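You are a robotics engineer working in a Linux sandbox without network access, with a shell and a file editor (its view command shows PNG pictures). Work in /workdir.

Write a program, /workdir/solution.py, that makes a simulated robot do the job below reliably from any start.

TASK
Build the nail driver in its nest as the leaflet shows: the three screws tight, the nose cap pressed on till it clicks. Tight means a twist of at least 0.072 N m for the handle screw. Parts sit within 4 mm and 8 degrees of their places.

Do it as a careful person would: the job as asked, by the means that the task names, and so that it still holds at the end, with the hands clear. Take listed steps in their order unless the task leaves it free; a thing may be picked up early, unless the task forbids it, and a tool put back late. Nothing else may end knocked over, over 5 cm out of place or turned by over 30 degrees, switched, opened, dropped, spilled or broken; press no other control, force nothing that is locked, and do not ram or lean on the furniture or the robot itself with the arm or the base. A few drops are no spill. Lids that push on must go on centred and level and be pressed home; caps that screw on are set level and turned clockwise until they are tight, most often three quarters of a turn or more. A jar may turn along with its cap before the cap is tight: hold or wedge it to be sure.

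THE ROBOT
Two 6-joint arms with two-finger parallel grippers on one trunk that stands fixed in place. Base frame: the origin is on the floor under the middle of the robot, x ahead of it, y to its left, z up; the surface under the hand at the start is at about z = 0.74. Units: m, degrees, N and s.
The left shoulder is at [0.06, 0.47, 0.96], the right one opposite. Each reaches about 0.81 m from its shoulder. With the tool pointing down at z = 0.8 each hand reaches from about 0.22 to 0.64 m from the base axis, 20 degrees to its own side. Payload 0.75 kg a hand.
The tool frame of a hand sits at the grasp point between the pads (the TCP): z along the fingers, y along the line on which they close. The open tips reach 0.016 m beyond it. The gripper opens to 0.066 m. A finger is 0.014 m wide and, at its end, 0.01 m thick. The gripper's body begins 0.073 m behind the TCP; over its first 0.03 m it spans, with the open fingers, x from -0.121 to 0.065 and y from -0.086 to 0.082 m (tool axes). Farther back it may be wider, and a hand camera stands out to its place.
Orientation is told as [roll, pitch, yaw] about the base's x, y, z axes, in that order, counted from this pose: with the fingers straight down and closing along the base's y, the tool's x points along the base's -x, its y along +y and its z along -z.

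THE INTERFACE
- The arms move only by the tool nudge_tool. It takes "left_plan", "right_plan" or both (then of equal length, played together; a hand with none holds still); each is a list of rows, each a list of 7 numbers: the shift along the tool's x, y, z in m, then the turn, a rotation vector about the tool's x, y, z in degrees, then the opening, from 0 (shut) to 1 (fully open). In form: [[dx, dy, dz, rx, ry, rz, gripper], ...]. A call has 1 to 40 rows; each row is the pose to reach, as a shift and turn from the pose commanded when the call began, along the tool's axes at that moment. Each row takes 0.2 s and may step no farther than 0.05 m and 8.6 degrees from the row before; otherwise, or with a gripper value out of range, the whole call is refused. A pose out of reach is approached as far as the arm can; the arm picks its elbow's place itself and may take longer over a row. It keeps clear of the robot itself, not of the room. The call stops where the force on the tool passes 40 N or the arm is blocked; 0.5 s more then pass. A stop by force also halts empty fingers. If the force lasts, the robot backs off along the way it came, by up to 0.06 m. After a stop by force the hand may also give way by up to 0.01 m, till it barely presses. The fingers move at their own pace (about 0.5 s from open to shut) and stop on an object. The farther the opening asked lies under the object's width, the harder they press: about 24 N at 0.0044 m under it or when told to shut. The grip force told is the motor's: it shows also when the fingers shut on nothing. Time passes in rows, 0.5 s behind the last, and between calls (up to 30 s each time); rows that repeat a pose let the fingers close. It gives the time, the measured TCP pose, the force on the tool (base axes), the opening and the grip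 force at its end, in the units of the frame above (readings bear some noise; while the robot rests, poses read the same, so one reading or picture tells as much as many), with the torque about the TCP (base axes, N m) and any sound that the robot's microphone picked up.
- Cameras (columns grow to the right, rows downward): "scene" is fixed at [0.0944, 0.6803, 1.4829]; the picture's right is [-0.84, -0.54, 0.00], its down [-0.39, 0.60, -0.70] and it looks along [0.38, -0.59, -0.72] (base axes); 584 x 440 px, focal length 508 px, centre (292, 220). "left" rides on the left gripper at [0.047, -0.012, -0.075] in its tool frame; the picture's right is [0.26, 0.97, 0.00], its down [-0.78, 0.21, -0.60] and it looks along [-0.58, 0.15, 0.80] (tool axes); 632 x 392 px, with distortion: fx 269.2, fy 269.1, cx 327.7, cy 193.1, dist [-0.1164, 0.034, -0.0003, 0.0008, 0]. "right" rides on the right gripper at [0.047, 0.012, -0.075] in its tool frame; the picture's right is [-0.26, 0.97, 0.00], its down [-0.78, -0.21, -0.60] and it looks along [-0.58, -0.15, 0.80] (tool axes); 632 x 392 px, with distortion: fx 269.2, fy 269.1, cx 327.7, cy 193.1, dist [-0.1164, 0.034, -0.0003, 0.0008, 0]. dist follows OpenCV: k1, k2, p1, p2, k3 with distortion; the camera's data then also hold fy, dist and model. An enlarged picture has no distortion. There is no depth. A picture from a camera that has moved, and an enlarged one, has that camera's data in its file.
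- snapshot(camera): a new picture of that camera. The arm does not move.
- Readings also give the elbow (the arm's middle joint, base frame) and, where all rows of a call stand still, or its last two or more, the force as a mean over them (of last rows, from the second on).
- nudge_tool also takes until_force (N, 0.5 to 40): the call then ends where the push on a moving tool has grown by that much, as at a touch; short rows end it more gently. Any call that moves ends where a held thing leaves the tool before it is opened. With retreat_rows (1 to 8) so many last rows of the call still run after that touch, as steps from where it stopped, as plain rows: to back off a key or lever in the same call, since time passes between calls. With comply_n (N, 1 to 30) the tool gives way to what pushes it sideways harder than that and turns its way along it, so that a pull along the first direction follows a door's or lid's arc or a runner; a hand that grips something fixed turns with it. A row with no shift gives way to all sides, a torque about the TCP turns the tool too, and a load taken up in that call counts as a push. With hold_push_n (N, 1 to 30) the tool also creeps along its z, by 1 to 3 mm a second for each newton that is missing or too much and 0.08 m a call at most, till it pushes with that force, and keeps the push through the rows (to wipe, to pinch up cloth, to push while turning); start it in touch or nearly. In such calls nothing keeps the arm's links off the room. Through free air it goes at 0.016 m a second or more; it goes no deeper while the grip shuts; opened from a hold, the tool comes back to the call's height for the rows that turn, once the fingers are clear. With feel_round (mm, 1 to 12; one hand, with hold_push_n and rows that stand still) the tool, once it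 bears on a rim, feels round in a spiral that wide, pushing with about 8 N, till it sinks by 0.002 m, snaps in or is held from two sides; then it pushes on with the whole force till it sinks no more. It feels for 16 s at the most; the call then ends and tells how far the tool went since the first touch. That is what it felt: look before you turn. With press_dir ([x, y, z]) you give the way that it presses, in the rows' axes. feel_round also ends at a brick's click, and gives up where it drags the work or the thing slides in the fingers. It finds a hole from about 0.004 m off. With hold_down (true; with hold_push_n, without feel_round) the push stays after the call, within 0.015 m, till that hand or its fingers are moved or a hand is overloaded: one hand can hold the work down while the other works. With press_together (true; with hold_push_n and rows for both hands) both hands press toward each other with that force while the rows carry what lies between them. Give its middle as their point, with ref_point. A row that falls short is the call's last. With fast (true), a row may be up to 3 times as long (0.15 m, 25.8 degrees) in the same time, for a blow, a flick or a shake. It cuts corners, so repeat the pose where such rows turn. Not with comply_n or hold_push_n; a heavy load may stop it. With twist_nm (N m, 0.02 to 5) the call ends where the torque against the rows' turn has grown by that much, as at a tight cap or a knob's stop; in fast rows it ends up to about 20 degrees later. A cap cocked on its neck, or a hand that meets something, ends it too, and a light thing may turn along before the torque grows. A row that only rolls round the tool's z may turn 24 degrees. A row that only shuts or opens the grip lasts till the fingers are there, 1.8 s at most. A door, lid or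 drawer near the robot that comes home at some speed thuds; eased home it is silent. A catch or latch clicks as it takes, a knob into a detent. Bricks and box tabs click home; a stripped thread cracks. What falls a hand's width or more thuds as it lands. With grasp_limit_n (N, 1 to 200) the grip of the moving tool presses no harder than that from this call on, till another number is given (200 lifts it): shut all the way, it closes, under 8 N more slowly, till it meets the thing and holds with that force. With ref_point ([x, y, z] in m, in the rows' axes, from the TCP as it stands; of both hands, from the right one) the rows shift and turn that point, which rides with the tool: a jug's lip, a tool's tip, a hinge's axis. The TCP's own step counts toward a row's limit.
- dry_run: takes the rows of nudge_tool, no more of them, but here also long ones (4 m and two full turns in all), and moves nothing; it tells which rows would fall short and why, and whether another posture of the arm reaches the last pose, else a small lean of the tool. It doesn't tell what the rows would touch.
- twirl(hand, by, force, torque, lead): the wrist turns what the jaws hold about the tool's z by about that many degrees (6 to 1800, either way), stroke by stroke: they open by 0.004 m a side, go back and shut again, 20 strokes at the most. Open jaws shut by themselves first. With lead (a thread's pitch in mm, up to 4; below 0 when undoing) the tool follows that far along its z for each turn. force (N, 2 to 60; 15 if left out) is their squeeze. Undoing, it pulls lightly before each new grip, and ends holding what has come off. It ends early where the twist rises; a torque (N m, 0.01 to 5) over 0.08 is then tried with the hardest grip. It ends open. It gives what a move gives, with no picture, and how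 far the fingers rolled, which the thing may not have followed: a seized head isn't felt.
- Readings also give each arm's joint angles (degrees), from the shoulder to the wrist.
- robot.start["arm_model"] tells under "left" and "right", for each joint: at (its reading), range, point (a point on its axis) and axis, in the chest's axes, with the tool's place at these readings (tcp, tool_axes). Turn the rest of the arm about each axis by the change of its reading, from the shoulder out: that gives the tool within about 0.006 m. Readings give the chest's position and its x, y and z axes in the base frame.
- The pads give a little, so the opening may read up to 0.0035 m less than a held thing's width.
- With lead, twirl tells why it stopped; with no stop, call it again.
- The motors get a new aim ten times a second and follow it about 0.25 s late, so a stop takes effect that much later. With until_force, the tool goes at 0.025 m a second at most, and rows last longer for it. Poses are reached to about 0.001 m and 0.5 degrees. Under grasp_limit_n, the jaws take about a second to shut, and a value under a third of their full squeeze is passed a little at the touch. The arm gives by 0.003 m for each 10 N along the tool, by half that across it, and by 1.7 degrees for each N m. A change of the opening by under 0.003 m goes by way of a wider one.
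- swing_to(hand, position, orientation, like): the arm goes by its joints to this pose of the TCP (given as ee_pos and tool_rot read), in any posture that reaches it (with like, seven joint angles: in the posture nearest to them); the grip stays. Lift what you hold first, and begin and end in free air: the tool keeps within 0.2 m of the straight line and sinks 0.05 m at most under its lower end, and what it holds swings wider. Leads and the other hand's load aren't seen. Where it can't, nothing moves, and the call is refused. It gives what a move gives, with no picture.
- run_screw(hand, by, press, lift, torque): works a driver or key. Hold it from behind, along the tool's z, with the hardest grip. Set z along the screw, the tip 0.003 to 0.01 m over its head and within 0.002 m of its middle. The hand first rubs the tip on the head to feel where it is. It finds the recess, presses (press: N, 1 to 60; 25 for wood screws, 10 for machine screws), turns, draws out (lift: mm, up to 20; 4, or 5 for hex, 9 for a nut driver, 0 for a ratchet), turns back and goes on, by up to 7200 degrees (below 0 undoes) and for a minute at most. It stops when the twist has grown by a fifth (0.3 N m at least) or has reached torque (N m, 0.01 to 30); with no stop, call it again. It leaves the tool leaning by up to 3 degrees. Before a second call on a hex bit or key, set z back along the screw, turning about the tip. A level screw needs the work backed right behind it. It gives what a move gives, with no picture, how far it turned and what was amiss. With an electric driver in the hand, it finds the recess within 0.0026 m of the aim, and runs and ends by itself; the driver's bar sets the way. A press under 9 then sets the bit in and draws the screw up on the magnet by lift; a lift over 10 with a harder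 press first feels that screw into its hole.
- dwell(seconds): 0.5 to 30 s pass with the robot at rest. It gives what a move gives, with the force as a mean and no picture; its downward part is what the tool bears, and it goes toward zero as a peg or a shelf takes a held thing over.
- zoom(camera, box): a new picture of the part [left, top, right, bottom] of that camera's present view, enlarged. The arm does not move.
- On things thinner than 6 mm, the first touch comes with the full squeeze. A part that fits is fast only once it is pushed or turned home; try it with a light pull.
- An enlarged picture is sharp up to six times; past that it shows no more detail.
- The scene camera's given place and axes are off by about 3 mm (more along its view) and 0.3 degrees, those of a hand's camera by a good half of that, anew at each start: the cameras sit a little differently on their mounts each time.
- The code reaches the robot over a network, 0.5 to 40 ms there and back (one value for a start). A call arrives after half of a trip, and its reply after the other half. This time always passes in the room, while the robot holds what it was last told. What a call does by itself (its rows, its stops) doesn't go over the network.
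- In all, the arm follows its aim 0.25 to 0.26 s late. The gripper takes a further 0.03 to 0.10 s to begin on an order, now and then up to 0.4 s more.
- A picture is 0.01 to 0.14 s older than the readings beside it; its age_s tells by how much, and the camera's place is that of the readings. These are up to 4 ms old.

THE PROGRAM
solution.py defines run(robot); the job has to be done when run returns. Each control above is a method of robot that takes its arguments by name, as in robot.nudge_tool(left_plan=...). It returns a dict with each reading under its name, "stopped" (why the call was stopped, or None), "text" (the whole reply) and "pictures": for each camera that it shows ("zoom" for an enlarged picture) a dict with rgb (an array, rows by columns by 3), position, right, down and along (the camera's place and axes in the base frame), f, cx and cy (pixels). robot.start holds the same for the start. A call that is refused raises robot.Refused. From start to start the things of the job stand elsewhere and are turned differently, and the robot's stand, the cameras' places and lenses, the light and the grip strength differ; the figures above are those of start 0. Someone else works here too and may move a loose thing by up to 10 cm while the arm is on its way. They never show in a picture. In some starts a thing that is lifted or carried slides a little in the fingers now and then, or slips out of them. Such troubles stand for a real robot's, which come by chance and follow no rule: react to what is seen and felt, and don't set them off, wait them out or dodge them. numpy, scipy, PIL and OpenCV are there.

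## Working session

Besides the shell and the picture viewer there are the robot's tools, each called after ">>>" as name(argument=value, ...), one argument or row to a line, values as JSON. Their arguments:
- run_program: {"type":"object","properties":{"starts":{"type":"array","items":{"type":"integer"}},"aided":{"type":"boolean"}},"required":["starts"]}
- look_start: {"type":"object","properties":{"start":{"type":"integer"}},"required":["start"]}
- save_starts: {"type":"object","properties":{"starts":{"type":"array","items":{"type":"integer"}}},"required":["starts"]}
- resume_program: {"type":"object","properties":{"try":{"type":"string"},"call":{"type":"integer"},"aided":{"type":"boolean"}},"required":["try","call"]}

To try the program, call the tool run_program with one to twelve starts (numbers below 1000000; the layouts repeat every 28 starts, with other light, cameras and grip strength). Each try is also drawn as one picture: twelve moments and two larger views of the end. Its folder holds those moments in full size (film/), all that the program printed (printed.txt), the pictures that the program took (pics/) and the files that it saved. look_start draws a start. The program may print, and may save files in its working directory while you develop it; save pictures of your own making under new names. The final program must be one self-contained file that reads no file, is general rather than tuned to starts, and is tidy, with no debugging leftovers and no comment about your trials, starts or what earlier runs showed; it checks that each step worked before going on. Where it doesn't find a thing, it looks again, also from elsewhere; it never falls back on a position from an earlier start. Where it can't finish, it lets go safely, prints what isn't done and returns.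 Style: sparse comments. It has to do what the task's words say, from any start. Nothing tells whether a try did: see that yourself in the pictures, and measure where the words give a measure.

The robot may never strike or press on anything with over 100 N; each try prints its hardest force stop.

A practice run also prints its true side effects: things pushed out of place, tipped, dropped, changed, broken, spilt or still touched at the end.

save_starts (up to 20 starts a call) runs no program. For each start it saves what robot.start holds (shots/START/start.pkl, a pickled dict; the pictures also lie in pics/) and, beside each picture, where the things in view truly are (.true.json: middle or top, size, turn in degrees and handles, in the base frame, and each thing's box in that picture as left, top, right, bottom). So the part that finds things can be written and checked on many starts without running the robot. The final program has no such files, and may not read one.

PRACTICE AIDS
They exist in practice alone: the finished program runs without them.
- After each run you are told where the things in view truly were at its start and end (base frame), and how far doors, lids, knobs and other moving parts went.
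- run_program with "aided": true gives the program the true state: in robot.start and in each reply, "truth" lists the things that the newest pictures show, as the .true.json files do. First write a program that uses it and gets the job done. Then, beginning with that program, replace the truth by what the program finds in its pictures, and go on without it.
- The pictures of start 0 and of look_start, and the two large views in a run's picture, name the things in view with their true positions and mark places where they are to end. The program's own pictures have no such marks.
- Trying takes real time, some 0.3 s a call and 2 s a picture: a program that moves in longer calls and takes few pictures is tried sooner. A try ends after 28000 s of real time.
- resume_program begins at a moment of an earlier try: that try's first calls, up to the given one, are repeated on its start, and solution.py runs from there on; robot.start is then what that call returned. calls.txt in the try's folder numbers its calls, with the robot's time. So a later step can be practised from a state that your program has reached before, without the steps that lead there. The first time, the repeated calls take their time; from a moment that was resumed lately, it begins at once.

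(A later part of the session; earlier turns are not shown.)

```bash
cd /workdir; cat src/m_job.py
```

```text
# ---------------------------------------------------------------- the job

class Builder(Driving):
    """Follows the leaflet."""

    def footprint(self):
        """Points on the table plan that the work will cover."""
        half, tube = self.parts[:2]
        points = [apply(half.home, half.points), apply(tube.home, tube.points), apply(shift(35) @ self.cap.home, self.cap.points)]
        return cKDTree(apply(self.nest.pose, np.vstack(points))[:, :2])

    def stopover(self, part, goal):
        """A free and level place for a part on its way to a goal, and the move that takes it there."""
        terrain, work, options = self.terrain(part), self.footprint(), []
        for _ in range(1500):
            xy = self.nest.middle[:2] + self.random.normal(size=2) * (0.11, 0.16)
            ground = terrain.at(terrain.exact, xy)
            if ground > TABLE + MM and part.name != 'screw':
                continue
            pose = placed(part.shape, xy, TABLE + PLATE * (ground > TABLE + MM), turn(Z, self.random.uniform(0, 360)))
            points = apply(pose, part.points)
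            room = (points[::4, None] + circle((0, 0, 0), 0.014, n=8)).reshape(-1, 3)
            if (np.ptp(terrain.at(terrain.exact, room)) < MM and terrain.at(terrain.wide, room).max() < TABLE + PLATE + MM
                    and self.on_table(room - 0.02 * X).all() and work.query(points[:, :2])[0].min() > 0.038):
                legs = (part.spares, part.pose, [pose]), (part.grasps, pose, [goal])
                far = 2 * norm(xy - part.middle[:2]) + 2 * norm(xy - goal[:2, 3])
                options.append((far + sum(ranked(self.arms, part, *leg)[0][0] for leg in legs), pose))
            if len(options) > 100:
                break
        for cost, pose in sorted(options, key=lambda o: o[0])[:12]:
            move = np.isfinite(cost) and plan(self.arms, part, part.spares, [pose], terrain)
            if move:
                return cost, pose, move
        return np.inf, None, None

    def put_aside(self, part, goal):
        cost, pose, move = self.stopover(part, goal)
        log('ASIDE', part.name, '%.1f' % cost, move and (move.arm.name, apply(inv(self.nest.pose) @ pose, part.shape.middle) / MM))
        if move is None:
            raise Failed('the %s is out of reach' % part.name)
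        self.pick(part, move)
        self.set_down(part, move, pose)
        log('TRUTH', tr(part))
        self.find(part, part.middle)

    def persist(self, part, step, tries=6):
        """Repeats a step with a part until it says that it has worked."""
        for _ in range(tries):
            try:
                if part.pose is None:
                    self.find(part, self.nest.middle)
                if step():
                    return
            except (Lost, Blocked) as error:
                log('LOST', part.name, repr(error), tr(part))
                self.free_hands()
                self.relocate(part)
        raise Failed('the %s would not go into its place' % part.name)

    def relocate(self, part):
        """Finds a part again, which may also lie in its place or on it."""
        near, part.fitted = self.active.pose[:3, 3] if part.pose is None else part.middle, False
        if part is not self.driver and all(p.fitted for p in self.parts[:min(self.parts.index(part), 8)]):
            home = self.base(part).pose @ part.home
            if norm((near - apply(home, part.shape.middle))[:2]) < 0.03:
                part.pose = home if part.pose is None else part.pose
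                if self.confirm(part, self.active) is not None:
                    return
        self.find(part, near)

    def clear_away(self, screw):
        if self.footprint().query(apply(screw.pose, screw.points)[:, :2])[0].min() > 0.024:
            return True
        self.put_aside(screw, self.nest.pose @ screw.home)
        return False

    def assign_holes(self):
        screws = [s for s in self.screws if not s.fitted]
        homes = min(itertools.permutations(s.home for s in screws), key=lambda homes: sum(
            min(ranked(self.arms, s, s.grasps, s.pose, [self.nest.pose @ home])[0][0], 10)
            for s, home in zip(screws, homes) if s.pose is not None))
        for screw, home in zip(screws, homes):
            screw.home = home

    def snap(self, arm, route, anchors, way):
        """Slides the held cap over the tube's end and pushes harder and harder, until it clicks."""
        def note(tag, reply):
            v = self.view(self.watcher or arm, arm.pose[None, :3, 3], 60); show(v, arm.held, arm.pose @ arm.hold, 0)
            log(tag, reply['stopped'], said(reply), off(arm.held), off(self.parts[0]), off(self.parts[1]), apply(inv(self.parts[0].pose), (arm.pose @ arm.hold)[:3, 3]) / MM)
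        for _ in range(3):
            if DEV.get('feel'):
                self.align(arm, raised(route[0], -4, way), anchors, inv(self.locate(arm, anchors)))
                reply = arm.play([arm.aim] * 3, hold_push_n=15, feel_round=5, press_dir=list(-way @ arm.forward(arm.aim)[:3, :3]))
                note('feel', reply)
                arm.settle()
                if 'click' in reply['text']:
                    return
                on = True
            else:
                on = self.insert(arm, route, anchors, way)
            if on:
                tool = arm.pose
                for force in range(4, 34, 4):
                    reply = arm.push(raised(tool, (arm.pose - tool)[:3, 3] @ way / MM - 4, way), -force * way, 0.6)
                    note('snap %d' % force, reply)
                    if 'click' in reply['text']:
                        return
                    if reply['stopped']:
                        break
                arm.go(raised(arm.pose, 30, way))
        raise Failed('the cap would not click on')

    def verify(self, part, arms):
        """Tells whether a part is in its place (None if it is not seen), and notes where it is."""
        if part.name == 'screw':
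            heights = [h for h in (self.rise(arm, part) for arm in arms) if h is not None]
            part.pose = raised(self.halves[0].pose @ part.home, np.mean(heights)) if heights else part.pose
            return bool(heights) or None
        seen = self.check([self.view(arm, apply(part.pose, part.shape.corners), 35) for arm in arms], part, self.anchors(part))
        if seen is None:
            return None
        half = self.halves[0]
        if self.astray(part, seen):
            part.pose = seen
            return False
        part.pose = rested(part.shape, part.pose, seen) if part is half else half.pose @ shift(self.offset(part, seen)[0]) @ part.home
        return True

    def confirm(self, part, arm, there=None):
        """Looks at a part from elsewhere, unless it is known already whether it is there, in its place."""
        for choice in (100, 6, 6):
            if there is None and self.shoot(arm, part.middle, 0.2, choice):
                there = self.verify(part, [arm])
        log('TRUTH', part.name, there, self.offset(part, part.pose), off(part))
        part.fitted = bool(there) or part is self.cap
        return there

    def fit(self, part):
        """Takes a part to its place in the work; tells whether it is there."""
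        goal, anchors = self.base(part).pose @ part.home, self.anchors(part)
        way = goal[:3, 0] if part is self.cap else Z
        if part is self.spring:
            goal = goal @ shift(self.offset(self.ram, self.ram.pose)[0] / 2)
        move = plan(self.arms, part, part.grasps, [goal @ shift(part.route[-1][0])], self.terrain(part), part.drop)
        log('PLAN', part.name, move and (move.arm.name, round(float(move.cost), 2), move.pick.gap, round(float(move.places[0].lift), 1), move.pick.tool[2, :3], move.places[0].tool[2, :3]))
        if move is None:
            self.put_aside(part, goal)
            return False
        arm, place = move.arm, move.places[0]
        self.pick(part, move)
        route = [raised(goal @ shift(x) @ place.spin, max(z, place.lift)) for x, z in part.route]
        tools = [T @ inv(arm.hold) for T in (raised(route[0], 8 if way is Z else 25), route[-1], raised(route[0], 35))]
        self.travel(arm, tools[0])
        with self.watching(arm, apply(route[0], part.lead) + np.outer((2, 8), Z * MM), tools):
            arrived = (self.snap if part is self.cap else self.insert)(arm, route, anchors, way)
            if part is self.ram and arrived and place.lift < 1:
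                self.drag(arm, 12)
                goal = goal @ shift(self.offset(part, arm.pose @ arm.hold)[0])
            self.release(arm, goal)
            there = self.verify(part, [a for a in (self.watcher, arm) if a])
        log('arrived', arrived)
        if self.confirm(part, arm, there) is None and not part.fitted:
            self.find(part, part.middle)
        return part.fitted

    def drag(self, arm, distance):
        """Slides what the hand holds along the channel."""
        along = self.halves[0].pose[:3, 0]
        tool = raised(raised(arm.pose, distance, along), -0.7)
        for _ in range(3):
            arm.feel(tool, 0.003)
            log('drag', arm.miss(tool) @ self.nest.pose[:3, :3])
            if abs(arm.miss(tool) @ along) < 1.2:
                break

    def set_ram(self, x, within):
        """Fits the ram and slides it until it is x mm ahead of its place; tells whether it is there."""
        ram = self.ram
        if ram.fitted or self.fit(ram):
            distance = x - self.offset(ram, ram.pose)[0]
            if abs(distance) > within:
                goal = ram.pose @ shift(distance)
                move = plan(self.arms, ram, ram.grasps, [goal], self.terrain(ram), 1.5)
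                log('SLIDE', '%.1f' % distance, move and (move.arm.name, round(float(move.cost), 2), move.pick.gap, move.pick.lift, move.places[0].lift))
                if move is None:
                    raise Failed('the ram is out of reach')
                self.pick(ram, move, 0)
                self.drag(move.arm, distance)
                self.release(move.arm, goal)
                self.confirm(ram, move.arm, self.verify(ram, [move.arm]))
        return ram.fitted and abs(x - self.offset(ram, ram.pose)[0]) < within

    def audit(self):
        half = self.halves[0]
        shots = [self.shoot(self.nearer(half.middle), apply(half.pose, np.array([60, -15, 17]) * MM), 0.2, choice, apply(half.pose, half.shape.corners), 10) for choice in (200, 8)]
        for part in self.parts[2:7]:
            seen = self.check([self.recall(shot) for shot in shots if shot], part, [self.nest, half])
            log('AUDIT', part.name, seen is not None and (self.astray(part, seen), self.offset(part, seen)), off(part))

    def build(self):
        self.first_look()
        log('FOUND', [t.name for t in self.things if t.pose is None])
        checkpoint(self, 'looked')
        self.assign_holes()
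        for screw in self.screws:
            self.persist(screw, lambda: self.clear_away(screw))
        for part in self.parts[:8]:
            checkpoint(self, part.name.replace(' ', '_'))
            if DEV.get('short') and part in self.parts[2:7]:
                part.fitted = True
                continue
            if part is self.parts[7] and not DEV.get('short'):
                self.audit()
            self.persist(part, lambda: self.set_ram(8, 3) if part is self.ram else part.fitted or self.fit(part))
            if part is self.spring:
                self.persist(self.ram, lambda: self.set_ram(0, 2))
        self.close_up()
        if DEV.get('inner'): return
        for k, screw in enumerate(self.screws):
            if k and DEV.get('short'):
                screw.tight = True
                continue
            checkpoint(self, 'screw%d' % k)
            self.assign_holes()
            self.persist(screw, lambda: screw.fitted or self.fit(screw))
        checkpoint(self, 'driver')
        self.persist(self.driver, self.drive)
        checkpoint(self, 'cap')
        self.persist(self.cap, lambda: self.fit(self.cap))

    def close_up(self):
        """From here on the two halves are one thing, and hide what is inside."""
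        half = self.halves[0]
        half.shape, half.relief = CLOSED, (None, [])
        for part in self.parts[2:6] + self.halves[1:]:
            part.pose = None

    def free_hands(self):
        for arm in self.arms:
            if arm.held is self.driver:
                self.put_back(arm)
            elif arm.held:
                self.lay_down(arm)

    def leave(self):
        """Puts down what is still held, and takes the hands away."""
        self.free_hands()
        if self.active:
            self.park(self.active)

    def lay_down(self, arm):
        """Lowers the held part, as it is, onto the nearest free place."""
        part, terrain, pose = arm.held, self.terrain(), arm.pose @ arm.hold
        for step in sorted(self.random.normal(size=(600, 2)) * 0.12, key=norm):
            spot = placed(part.shape, pose[:2, 3] + step, TABLE, frame(pose[:3, :3]))
            points, tool = apply(spot, part.points), spot @ inv(arm.hold)
            if (terrain.at(terrain.wide, points).max() < TABLE + MM and self.on_table(points - 0.02 * X).all()
                    and arm.reaches(tool, 3) and terrain.body_lift(arm, tool) < 0):
                self.travel(arm, raised(tool, 20))
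                arm.feel(tool)
                return self.release(arm, spot)

    def undone(self):
        steps = ['the %s is not in its place' % p.name for p in self.parts[:-1] if not p.fitted]
        steps += ['a screw is not tight' for screw in self.screws if not screw.tight]
        return steps + ['the screwdriver is not in its block'] * (self.driver.pose is None)
```

```bash
cd /workdir; cat src/j_hands.py
```

```text
# ---------------------------------------------------------------- moving parts

TIPS = frame(p=TIP * MM)


class Handler(Searcher):
    """Picks parts up and sets them in place, by sight."""

    def drift(self, view, anchors):
        """The correction of the hand's pose that the things in view ask for, and the camera's covariance after it."""
        camera, cov = view.pose, spread(2.5, 0.6)
        for things, reach in ((anchors, 9), (anchors[1:], 1))[:len(anchors)]:
            first = things[0]
            group, T = Group([(t.shape, inv(first.pose) @ t.pose) for t in things]), inv(camera) @ first.pose
            prior = carried(T, cov) + loose(group, first.pose, 0.3, 0.15)
            seen, seen_cov, share = view.track(group, [view.pose @ T], prior, reach)
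            show(view, Thing(first.name, group), seen, share)
            if share > 0.45:
                T = inv(view.pose) @ seen
                camera, cov = first.pose @ inv(T), carried(inv(T), seen_cov)
        return camera @ inv(view.pose), cov

    def watch(self, arm, part, pose, anchors, margin):
        """A view of a part, with the drift of that camera's hand and its covariance."""
        points, lead = apply(pose, part.shape.corners), apply(pose, part.lead)
        if part is self.driver:
            drift = self.drift(self.view(arm, lead[None], 45), anchors) if anchors else (np.eye(4), spread(2.5, 0.6))
            return self.view(arm, points[points[:, 2] > lead[2] + 0.08], 15), *drift
        view = self.view(arm, points[norm(points - lead, axis=1) < 0.1] if arm is self.watcher else points, margin)
        return view, *self.drift(view, anchors)

    def locate(self, arm, anchors=(), doubt=1.0):
        """Updates how the part lies in the fingers; gives the correction of the hand's pose."""
        part, hand = arm.held, arm.pose
        own, drift, own_cov = self.watch(arm, part, hand @ arm.hold, anchors, 30)
        if self.watcher:
            side, side_drift, side_cov = self.watch(self.watcher, part, hand @ arm.hold, anchors, 35)
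            there = inv(side_drift) @ drift
        fits = []
        for pivot, doubt, cost in ((0, doubt, 0), (0, 2, 0.07), *[(a, 1, 0.12) for a in (-12, 12, -24, 24)]):
            pose, *poses = [hand @ TIPS @ turn(Y, pivot + a * doubt) @ inv(TIPS) @ arm.hold for a in (0, -4, 4, -8, 8)]
            cov = carried(inv(TIPS) @ arm.hold, spread(np.array([2, 0.5, 2]) * doubt, np.array([1.5, 4, 1.5]) * doubt))
            seen, seen_cov, share = own.track(part.shape, [pose, *poses], cov, 3 * doubt)
            shares = [share]
            if share > 0.45:
                pose, cov = seen, 2 * seen_cov
            true = drift @ pose
            if self.watcher:
                both = cov + carried(inv(own.pose) @ pose, own_cov)
                total = both + carried(inv(side.pose) @ there @ pose, side_cov)
                seen, _, share = side.track(part.shape, [there @ pose], total, 1 + 3 * doubt)
                shares.append(share)
                if share > 0.45:
                    pull = np.linalg.solve(total, untwist(inv(there @ pose) @ seen))
                    pose, true = pose @ twist(cov @ pull), true @ twist(both @ pull)
            fits.append((np.mean(shares) - cost, pose, true, shares))
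            if min(shares) - cost > 0.58:
                break
        _, pose, true, shares = max(fits, key=lambda fit: fit[0])
        show(own, part, pose, shares[0])
        if self.watcher: show(side, part, inv(side_drift) @ true, shares[1])
        DEV['held'] = np.array(shares), untwist(inv(hand @ TIPS) @ pose @ inv(arm.hold) @ TIPS) / U6
        arm.hold = inv(hand) @ pose
        return true @ inv(pose)

    def sight(self, arm, part):
        """Takes a close look at a part that is about to be picked; None if it is not there."""
        view = self.view(arm, apply(part.pose, part.shape.corners), 45 if part.cradled else 25)
        if part.cradled:
            drift = self.drift(view, [self.board])[0]
            poses, reach = [inv(drift) @ part.pose], 3
            cov = spread([1, 0.7, 0.5], [0.1, 0.5, 0.7])
        else:
            poses, reach = turned(part.shape, part.pose, (0, -5, 5)), 8
            cov = loose(part.shape, part.pose, 4, 4) + unsure(view, part.pose, 0.7, 0.2)
        seen, _, share = view.track(part.shape, poses, cov, reach)
        show(view, part, seen, share)
        log('sight', part.name, '%.2f' % share, untwist(inv(part.pose) @ seen) / U6)
        return seen if share > 0.4 else None

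    def pick(self, part, move, lift=25):
        """Takes a part up; gives the pose in which it lay."""
        arm, grasp, stance = move.arm, move.grasp, move.pick
        terrain, way, opening = self.terrain(), way_out(stance.tool), grasp.width + 2 * stance.gap
        height = next((h for h in range(35, 200, 5) if terrain.flight_lift(arm, raised(stance.tool, h, way), opening) < 0), 200)
        self.travel(arm, raised(stance.tool, height, way), opening)
        seen = self.sight(arm, part)
        if seen is None:
            raise Lost(part)
        pose = rested(part.shape, part.pose, seen)
        tool = raised(pose @ stance.spin @ grasp.pose, stance.lift)
        arm.go(raised(tool, 16, way), 1.2)
        if part.name == 'button spring':
            arm.go(raised(tool, 6, way), 0.8)
            arm.grip(13)
            arm.feel(raised(tool, -4.5), 0.003)
        else:
            arm.go(tool, 1.2, 0.005)
        miss = arm.miss(tool)
        arm.grip(0)
        log('pick miss', miss, 'width %.1f' % arm.width)
        if part.cradled and arm.width > grasp.width + 2:
            arm.grip(arm.width + 4)
            arm.go(raised(arm.pose, 2.5), 1.2)
            arm.grip(0)
            log('pick again', arm.miss(tool), 'width %.1f' % arm.width)
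        if not grasp.width - 5 < arm.width < grasp.width + 2:
            arm.grip(max(opening, arm.width + 4))
            arm.go(raised(tool, height, way))
            raise Lost(part)
        hold = inv(arm.pose) @ pose @ stance.spin
        hold = shift(y=-(hold @ grasp.pose)[1, 3] / MM) @ hold
        arm.take(part, hold)
        part.pose, part.cradled = None, False
        if lift:
            arm.go(raised(arm.pose, lift))
        if lift and part.name != 'screw':
            self.locate(arm)
            log('lifted', *DEV['held'])
        return pose

    def align(self, arm, target, anchors, back, within=0.9):
        """Brings the held part to a pose by sight; gives the way from true poses to the hand's own there."""
        for _ in range(5):
            arm.go(back @ target @ inv(arm.hold), within)
            back = inv(self.locate(arm, anchors, 0.5))
            miss = arm.miss(back @ target @ inv(arm.hold))
            log('align', miss @ self.nest.pose[:3, :3], *DEV['held'])
            if norm(miss * (1, 1, 0.4)) < within:
                break
        return back

    def release(self, arm, pose, gap=3):
        part, way = arm.held, way_out(arm.pose)
        arm.let_go(gap)
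        part.pose = pose
        if self.watcher: show(self.view(self.watcher, apply(pose, part.shape.corners), 35), part, pose, arm.width)
        arm.go(raised(arm.pose, 35, way), step=0.007)

    def advance(self, arm, target, anchors, back, way):
        """Moves the held part on to a pose, and rubs it in if it catches; gives how many mm short it stays."""
        part = arm.held
        arm.feel(back @ target @ inv(arm.hold))
        for rubs in (0, *part.rubs):
            if rubs:
                arm.rub(raised(back @ target, -3, way) @ inv(arm.hold), way, rubs)
            back = inv(self.locate(arm, anchors, 1 if rubs else 0.5))
            short = (apply(arm.pose @ arm.hold, part.shape.corners) - apply(back @ target, part.shape.corners)) @ way / MM
            log('step', rubs, arm.miss(back @ target @ inv(arm.hold)) @ self.nest.pose[:3, :3], 'high %.1f %.1f' % (short.min(), short.max()), *DEV['held'], off(part))
            if short.max() < part.slack:
                break
        return short, back

    def insert(self, arm, route, anchors, way):
        """Takes the held part along a route, starting over where it stays caught; tells whether it got to the end."""
        back = inv(self.locate(arm, anchors))
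        log('over', self.watcher and self.watcher.name, *DEV['held'])
        for _ in range(8):
            back = self.align(arm, route[0], anchors, back, 1.6 if 'ram' in arm.held.name else 0.9)
            for target in route[1:]:
                short, back = self.advance(arm, target, anchors, back, way)
                if short.max() > arm.held.slack:
                    arm.go(raised(arm.pose, (route[0] - target)[:3, 3] @ way / MM - short.min(), way))
                    break
            else:
                return True
        return False

    def set_down(self, part, move, pose):
        """Stands the held part on a level place."""
        arm, pose = move.arm, pose @ move.places[0].spin
        tools = [raised(pose, h) @ inv(arm.hold) for h in (20, 0, 40)]
        self.travel(arm, tools[0])
        with self.watching(arm, apply(pose, part.lead) + np.outer((12, 25), Z * MM), tools):
            if self.watcher or part.name != 'screw':
                self.locate(arm)
                log('set down', *DEV['held'])
            arm.go(raised(pose, 5) @ inv(arm.hold), 1.0)
            arm.feel(raised(pose, -1.5) @ inv(arm.hold), 0.002)
            log('set down', arm.miss(pose @ inv(arm.hold)))
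            self.release(arm, rested(part.shape, pose, arm.pose @ arm.hold))

    def check(self, views, part, anchors):
        """Where a part that was just let go lies, in its place or on top of it; None if it is not seen."""
        middle, drifts, fits = frame(p=part.shape.middle), [self.drift(view, anchors) for view in views], []
        known = self.nest.pose[:3, :3]
        for k, (up, tilt) in enumerate([(0, 0 * X), (8, 0 * X)] + [(6, a * s) for a in (known[:, 0], known[:, 1], Z) for s in (-14, 14)]):
            pose = raised(frame(p=part.middle) @ turn(tilt, 1) @ frame(p=-part.middle) @ part.pose, up)
            cov, shares = carried(inv(middle), spread(2, 5 if k else 3)), []
            for view, (drift, camera_cov) in zip(views, drifts):
                prior = cov + carried(inv(view.pose) @ inv(drift) @ pose, camera_cov)
                seen, seen_cov, share = view.track(part.shape, [inv(drift) @ pose], prior, 5 if not any(s > 0.45 for s in shares) else 3)
                shares.append(share)
                if share > 0.45:
                    pose, cov = drift @ seen, 2 * seen_cov
            fits.append((np.mean(shares) - 0.1 * bool(k), pose, shares, k))
            if min(shares) > 0.65 and not k:
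                break
        _, pose, shares, k = max(fits, key=lambda fit: fit[0])
        for v, d, s in zip(views, drifts, shares): show(v, part, inv(d[0]) @ pose, s)
        log('check', part.name, k, np.array(shares), np.array([f[0] for f in fits]), untwist(inv(part.pose @ middle) @ pose @ middle) / U6, off(part))
        return pose if max(shares) > 0.5 else None

    def base(self, part):
        return self.nest if part is self.halves[0] else self.halves[0]

    def anchors(self, part):
        """The things by which the cameras take their bearings at a part's place."""
        return self.parts[:2] if part is self.cap else list(dict.fromkeys([self.nest, self.base(part)]))

    def offset(self, part, pose):
        """How far, in mm along the axes of the work, a part at this pose is from its place."""
        return (apply(inv(self.base(part).pose) @ pose, part.shape.middle) - apply(part.home, part.shape.middle)) / MM

    def astray(self, part, pose):
        """Whether a part that is seen at a pose is out of its place."""
        axes = np.eye(3) if part.axis is None else [part.axis]
        x, y, z = self.offset(part, pose)
        tilt = max(angle(pose[:3, :3] @ axis, self.nest.pose[:3, :3] @ axis) for axis in axes)
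        high, askew = (2, 3) if part in self.halves else (3.3, 9)
        return not part.room[0] < x < part.room[1] or abs(y) > 3.5 or z > high or tilt > askew

    def rise(self, arm, screw):
        """How many mm a screw's head stands over its seat; None if it is not seen over its hole."""
        half, fits = self.halves[0], []
        seat, known, screw.pose = half.pose @ screw.home, screw.pose, None
        view = self.view(arm, seat[None, :3, 3], 40)
        drift, camera_cov = self.drift(view, [self.nest, half])
        screw.pose = known
        for height in np.arange(0, 11, 2.5):
            pose = inv(drift) @ raised(seat, height)
            cov = spread([0.5, 0.5, 1.5], 1) + carried(inv(view.pose) @ pose, camera_cov)
            seen, _, share = view.track(HEAD, [pose], cov, 1.5)
            fits.append((share, (inv(seat) @ drift @ seen)[:3, 3] / MM, seen))
        share, place, seen = max(fits, key=lambda fit: fit[0])
        show(view, Thing('head', HEAD), seen, share)
        log('rise', arm.name, '%.2f' % share, place, off(screw))
        return place[2] if share > 0.5 and norm(place[:2]) < 2 else None
```

```bash
cd /workdir; cat src/d_arm.py src/k_driver.py
```

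```text
# ---------------------------------------------------------------- arms

UPPER, FORE, HAND, SPAN = np.array([0.06, 0, 0.3]), 0.3, 0.2, 66.0
STRETCH = 0.598
LOWEST = np.array([-170, -100, 5, -170, 12, -170]) * DEG
HIGHEST = np.array([170, 69, 172, 170, 122, 170]) * DEG
GIVE = np.array([0.2, 0.4, 0.22, 1.4, 0.6, 3.3])
NOTICED = np.array([0.05, 0.06, 0.1, 0.15, 0.12, 0.25]) * DEG
DOWN = np.diag([-1.0, 1, -1])


TIP = np.array([2.9, 0, 17.15])


def fingers(width):
    solids = []
    for s in (-1, 1):
        def cut(z, xs, ys):
            return [(x, s * (width / 2 + y), z) for x in xs for y in ys]
        solids += [Solid(cut(TIP[2], (-2.06, 7.93), (0.1, 1.94)) + cut(-20, (-15, 15.5), (3.6, 17.9)), DARK),
                   Solid(cut(-19, (-15, 15.5), (3, 17.9)) + cut(-38, (-22, 22), (4, 24))
                         + cut(-47, (-26, 29), (5, 24)) + cut(-73, (-26, 29), (5, 24)))]
    return Shape(solids)


PALM = Shape([block((-22, 22), (-86, 86), (-103, -72)), block((20, 66), (-24, 24), (-94, -69)),
              Solid([(x, y, z) for x, z in ((-106, -94), (-121, -118), (-80, -142), (-30, -135), (-30, -85))
                     for y in (-26, 26)]),
              block((-34, 34), (-34, 34), (-235, -100))])
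FINGER_POINTS = np.vstack([s.cloud(step * MM) for s, step in zip(fingers(0).solids, (2, 6, 2, 6))])
PALM_POINTS = PALM.cloud(12)
OPEN = fingers(SPAN)
HAND_POINTS = np.vstack([PALM.cloud(22), OPEN.cloud(15)])
FOREARM_POINTS = Shape([block((-30, 30), (-30, 30), (-200, 30))]).cloud(15)


class Lost(Failed):
    """A part is not where it was thought to be, or has left the fingers."""


class Blocked(Failed):
    """An arm cannot get to where it is wanted."""


class Arm:
    """One arm. Its joints sag and stick, so each command leads the wanted angles by a learned amount."""

    def __init__(self, robot, name):
        self.robot, self.name = robot, name
        self.side = s = 1 if name == 'right' else -1
        self.shoulder = np.array([0.06, -s * 0.47, 0.96])
        axes = np.array([[-s * .2562, .9666, 0], [-.7756, -s * .2058, -.5966], [-.5767, -s * .1527, .8025]])
        self.mount = frame(rot(rotvec(axes.T)), (0.0471, s * 0.0126, -0.075))
        self.offsets = np.zeros(6)
        self.learned = np.zeros((3, 6))
        self.opening, self.load = SPAN, 0.0
        self.held = self.hold = self.held_width = None
        self.read(robot.start)
        self.aim, self.adrift = self.angles, True

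    def read(self, reply):
        self.angles = np.delete(reply[self.name + '_joint angles'], 2) * DEG
        self.width = reply[self.name + '_grip_width'] / MM
        return reply

    @property
    def joints(self):
        return self.angles + self.offsets

    @property
    def pose(self):
        return self.forward(self.joints)

    def links(self, q):
        waist = rot(Z * self.side * q[0])
        fore = waist @ rot(Y * (q[1] + q[2]))
        return waist @ rot(Y * q[1]), fore, fore @ rot(Z * self.side * q[3]) @ rot(Y * q[4]) @ rot(Z * self.side * q[5])

    def forward(self, q):
        upper, fore, tool = self.links(q)
        return frame(tool, self.shoulder + upper @ UPPER + FORE * fore[:, 2] + HAND * tool[:, 2])

    def forearm(self, T):
        return frame(self.links(self.inverse(T))[1], T[:3, 3] - HAND * T[:3, 2])

    def body(self, T):
        """Points on the hand, the forearm and what is held."""
        return np.vstack([apply(T, HAND_POINTS), apply(self.forearm(T), FOREARM_POINTS)]
                         + ([apply(T @ self.hold, self.held.points)] if self.held else []))

    def stretch(self, T):
        return norm(T[..., :3, 3] - HAND * T[..., :3, 2] - self.shoulder, axis=-1)

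    def inverse(self, T):
        """The joint angles for a pose, or for the nearest one within reach."""
        wrist = T[:3, 3] - HAND * T[:3, 2] - self.shoulder
        upper, bend = norm(UPPER), np.arctan2(UPPER[0], UPPER[2])
        elbow = np.arccos((min(norm(wrist), STRETCH + 0.003) ** 2 - upper ** 2 - FORE ** 2) / (2 * upper * FORE))
        lift = np.arccos(unit(wrist)[2]) - np.arctan2(FORE * np.sin(elbow), upper + FORE * np.cos(elbow)) - bend
        waist = np.arctan2(wrist[1], wrist[0])
        M = (rot(Z * waist) @ rot(Y * (lift + elbow + bend))).T @ T[:3, :3]
        return np.array([self.side * waist, lift, elbow + bend, self.side * np.arctan2(M[1, 2], M[0, 2]),
                         np.arccos(np.clip(M[2, 2], -1, 1)), self.side * np.arctan2(M[2, 1], -M[2, 0])])

    def reaches(self, T, margin=0):
        wrist = T[:3, 3] - HAND * T[:3, 2]
        if not 0.25 < self.stretch(T) < STRETCH or (wrist[0] < 0.2 and abs(wrist[1]) < 0.35):
            return False
        q = self.inverse(T) - self.offsets
        return bool((np.minimum(q - LOWEST, HIGHEST - q) > margin * DEG * np.array([1, 0.2, 1, 1, 1, 1])).all())

    def strain(self, T):
        """How awkward tool poses are; infinite out of reach."""
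        stretch, lean = self.stretch(T), np.arccos(np.clip(-T[..., 2, 2], -1, 1)) / DEG
        cost = (lean / 35) ** 2 + (np.maximum(stretch - 0.555, 0) / 0.02) ** 2
        return np.where((stretch < STRETCH - 0.007) & (lean < 75), cost, np.inf)

    def lead(self, q, way, force=np.zeros(3)):
        """How far the command must lie beyond the joints to move them this way (0: to stay) against a force."""
        upper, fore, tool = self.links(q)
        axes = np.array([self.side * Z, upper[:, 1], upper[:, 1], self.side * fore[:, 2],
                         fore @ rot(Z * self.side * q[3]) @ Y, self.side * tool[:, 2]])
        levers = HAND * tool[:, 2] + np.outer([1, 1, 1, 0, 0, 0], FORE * fore[:, 2])
        levers[:2] += upper @ UPPER
        torque = np.sum(axes * np.cross(levers, force + self.load * Z), axis=1)
        out = np.sin(q[1] + 0.2) - 0.7
        sag = np.r_[0, -1.42 - 1.1 * out, -0.25, 0.5 * axes[3:] @ np.cross(tool[:, 2], Z)]
        friction = np.array([0.16, 1.2 + 0.6 * out, 0.5, 0.17, 0.3, 0.3])
        return (sag + way * friction + GIVE * torque) * DEG + self.learned[np.int32(way), np.arange(6)]

    def settle(self):
        """Makes the commanded pose known again, without moving."""
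        aim = self.angles + self.lead(self.joints, np.zeros(6))
        T = self.forward(aim)
        try:
            reply = self.read(self.robot.swing_to(
                hand=self.name, position=T[:3, 3].tolist(),
                orientation=Rotation.from_matrix(T[:3, :3] @ DOWN).as_euler('xyz', degrees=True).tolist()))
        except self.robot.Refused as refusal:
            log('REFUSED', refusal)
            return
        self.aim, self.adrift = (self.angles, True) if reply['stopped'] else (aim, False)

    def steps(self, a, b):
        """Joint angles from a to b, in steps that are short enough for rows."""
        d = untwist(inv(self.forward(a)) @ self.forward(b))
        n = int(max(norm(d[:3]) / 0.045, norm(d[3:]) / (7.8 * DEG))) + 1
        if n == 1:
            return [b]
        points = np.linspace(a, b, n + 1)
        return sum((self.steps(*pair) for pair in zip(points, points[1:])), [])

    def play(self, aims, **options):
        """Sends commanded joint angles."""
        steps = sum((self.steps(*pair) for pair in zip([self.aim, *aims], aims)), [])
        for first in range(0, len(steps), 40):
            back = inv(self.forward(self.aim))
            rows = [untwist(back @ self.forward(q)) for q in steps[first:first + 40]]
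            plan = [[*d[:3], *d[3:] / DEG, self.opening / SPAN] for d in rows]
            reply = self.read(self.robot.nudge_tool(**{self.name + '_plan': plan}, **options))
            self.aim = steps[first:first + 40][-1]
            if reply['stopped'] or 'out of reach' in reply['text'] or 'would meet' in reply['text']:
                log('STOP', reply['stopped'], '%.3f' % self.stretch(self.pose), said(reply))
                self.aim, self.adrift = self.angles, True
                break
        if self.held and self.width < self.held_width - 3:
            part, self.held, self.load = self.held, None, 0.0
            raise Lost(part)
        return reply

    def follow(self, path, free=True, force=None, seconds=0.4):
        """Moves along a list of joint angles, ends with a push if asked, and rests with the joints unstrained."""
        aims, way, anchor = [], np.zeros(6), self.joints
        for q in path:
            moved = abs(q - anchor) > NOTICED
            way = np.where(moved, np.sign(q - anchor), way)
            if not aims:
                aims.append(anchor + self.lead(anchor, way))
            anchor = np.where(moved, q, anchor)
            aims.append(q + self.lead(q, way))
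        if force is not None:
            aims += [q + self.lead(q, way, force * t) for t in (0.25, 0.5, 0.75, 1)]
        aims += aims[-1:] * round(seconds / 0.2) + [q + self.lead(q, np.zeros(6))]
        reply = self.play(np.array(aims) - self.offsets)
        if free and self.adrift:
            self.settle()
        elif free:
            miss = np.clip(q - self.joints, -0.5 * DEG, 0.5 * DEG) * abs(way)
            self.learned[np.int32(way), np.arange(6)] += 0.25 * miss
            self.learned[0] = self.learned[1:].mean(axis=0)
        return reply

    def straight(self, goal, step=0.012, start=None):
        start = self.pose if start is None else start
        move, spin = goal[:3, 3] - start[:3, 3], rotvec(goal[:3, :3] @ start[:3, :3].T)
        n = int(max(norm(move) / step, norm(spin) / (5 * DEG))) + 1
        return [self.inverse(frame(rot(spin * t) @ start[:3, :3], start[:3, 3] + move * t))
                for t in np.arange(1, n + 1) / n]

    def sweep(self, goal, start=None):
        """A path by the joints, with the hand's height changing evenly."""
        start = self.pose if start is None else start
        a, b = self.inverse(start), self.inverse(goal)
        n = int(max(norm(goal[:3, 3] - start[:3, 3]) / 0.03, abs(b - a).max() / (6 * DEG))) + 1
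        path = []
        for t in np.arange(1, n + 1) / n:
            T = self.forward(a + (b - a) * t)
            T[2, 3] = max(T[2, 3], start[2, 3] + (goal[2, 3] - start[2, 3]) * t)
            path.append(self.inverse(T))
        return path

    def miss(self, goal):
        """How far, in mm, the fingertips or the held part's leading point are from where this pose puts them."""
        point = apply(self.hold, self.held.lead) if self.held else TIP * MM
        return (apply(goal, point) - apply(self.pose, point)) / MM

    def go(self, goal, within=np.inf, step=0.012):
        """Goes straight through free air to a pose, and corrects until it is `within` so many mm."""
        for _ in range(5):
            if not self.follow(self.straight(goal, step))['stopped'] and norm(self.miss(goal) * (1, 1, 0.6)) < within:
                break

    def feel(self, goal, step=0.004):
        """Goes slowly toward a pose, as far as what it meets lets it."""
        self.follow(self.straight(goal, step), False)

    def rub(self, goal, axis, radius):
        """Circles round a pose, across an axis, so that what is held can slip into its place."""
        ring = np.vstack([circle(np.zeros(3), radius * MM, axis, 8)] * 2)[:11]
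        self.follow([self.inverse(frame(p=p) @ goal) for p in (*ring, np.zeros(3))], False)

    def push(self, goal, force, seconds):
        """Goes to a pose, presses on what the hand meets there, and eases off again."""
        return self.follow([self.inverse(goal)], False, force, seconds)

    def grip(self, opening, **options):
        self.opening = float(np.clip(opening, 0, SPAN))
        return self.play([self.aim] * 3, **options)

    def take(self, part, hold):
        self.held, self.hold, self.held_width, self.load = part, hold, self.width, part.weight

    def let_go(self, gap):
        self.held, self.load = None, 0.0
        self.grip(self.held_width + 2 + gap)

    def picture(self, box):
        return self.robot.zoom(camera=self.name, box=[int(v) for v in box])['pictures']['zoom']

# ---------------------------------------------------------------- the screwdriver

class Driving(Handler):
    """Works the electric screwdriver, which runs while its bit is pressed down."""

    def peck(self, arm, recess, slack):
        """Sets the bit down on a recess; tells whether it went in."""
        tool = recess @ inv(arm.hold)
        arm.feel(raised(tool, -2.5), 0.003)
        miss = arm.miss(tool)
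        log('peck', miss, bit())
        return norm(miss[:2]) < 2 + slack and -1.4 - slack < miss[2] < 2.5 + slack

    def run_down(self, arm, seat, height, anchors):
        """Runs the screw down and lets the bit ratchet on it; tells whether the bit is still in the recess."""
        tool, aside = arm.pose, np.zeros(2)
        for force in [7] * int(1 + max(height, 0) / 1.4) + [9, 10, 11]:
            reply = arm.push(frame(tool[:3, :3], np.r_[tool[:2, 3] + aside, arm.pose[2, 3] - 1.5 * MM]), -force * Z, 1.0)
            miss = (apply(tool, TIP * MM) - apply(arm.pose, TIP * MM))[:2]
            aside += 0.5 * miss
            log('press', force, miss / MM, arm.miss(tool), bit(), said(reply), reply[arm.name + '_moment'])
            if norm(miss) > 9 * MM or reply['stopped']:
                return False
        tip = (inv(seat) @ self.locate(arm, anchors) @ arm.pose @ arm.hold)[:3, 3] / MM
        log('tip', tip, *DEV['held'])
        return norm(tip[:2]) < 3.5

    def tighten(self, arm, screw, spin):
        half = self.halves[0]
        seat, anchors = half.pose @ screw.home @ spin, [self.nest, half]
        tools = [raised(seat, h) @ inv(arm.hold) for h in (22, 2, 50)]
        self.travel(arm, tools[0])
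        with self.watching(arm, seat[:3, 3] + np.outer((11, 20, 92, 122), Z * MM), tools):
            height, driven = RESTING, False
            for attempt in range(14):
                seen = self.rise(self.watcher or arm, screw)
                height = seen if seen is not None else 0 if driven else height
                screw.pose = raised(half.pose @ screw.home, height)
                if driven and height < 1.5:
                    screw.tight = True
                    return
                slack = min(0.15 * attempt, 1)
                recess = frame(p=np.r_[self.random.normal(size=2) * slack * MM, 0]) @ raised(seat, height + RECESS)
                back = self.align(arm, raised(recess, 6.5), anchors, inv(self.locate(arm, anchors)), 1.1)
                log('aim', self.watcher and self.watcher.name, apply(inv(back) @ arm.pose @ arm.hold, np.zeros(3)) / MM - seat[:3, 3] / MM, bit())
                driven = self.peck(arm, back @ recess, slack) and self.run_down(arm, seat, height, anchors)
                arm.go(raised(arm.pose, 12))
        raise Failed('a screw would not tighten')

    def put_back(self, arm):
        """Feels for the hole in the block with the bit, and lowers the screwdriver into it."""
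        home = self.rack.pose
        self.travel(arm, raised(home, 75) @ inv(arm.hold))
        for attempt in range(30):
            if attempt % 8 == 0:
                self.locate(arm, doubt=0.5)
            aside = rot(Z * 2.4 * attempt) @ X * 1.3 * np.sqrt(attempt) * MM
            tool = frame(p=aside) @ home @ inv(arm.hold)
            arm.go(raised(tool, 67), 1.2)
            arm.feel(raised(tool, 51))
            log('put back', arm.miss(raised(tool, 60)), *DEV['held'], bit())
            if arm.miss(raised(tool, 60))[2] > 5:
                arm.feel(raised(arm.pose, (home[2, 3] - (arm.pose @ arm.hold)[2, 3]) / MM), 0.006)
                log('put back', arm.miss(tool), bit())
                return self.release(arm, home, 9)
        raise Failed('the screwdriver would not go back into its block')

    def drive(self):
        driver, half = self.driver, self.halves[0]
        screws = [screw for screw in self.screws if not screw.tight]
        move = plan(self.arms, driver, driver.grasps, [raised(half.pose @ s.home, 9) for s in screws], self.terrain(driver), 1)
        if move is None:
            raise Failed('the screwdriver is out of reach')
        self.rack.pose = self.pick(driver, move, 85)
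        for screw, place in zip(screws, move.places):
            self.tighten(move.arm, screw, place.spin)
        self.put_back(move.arm)
        return True
```

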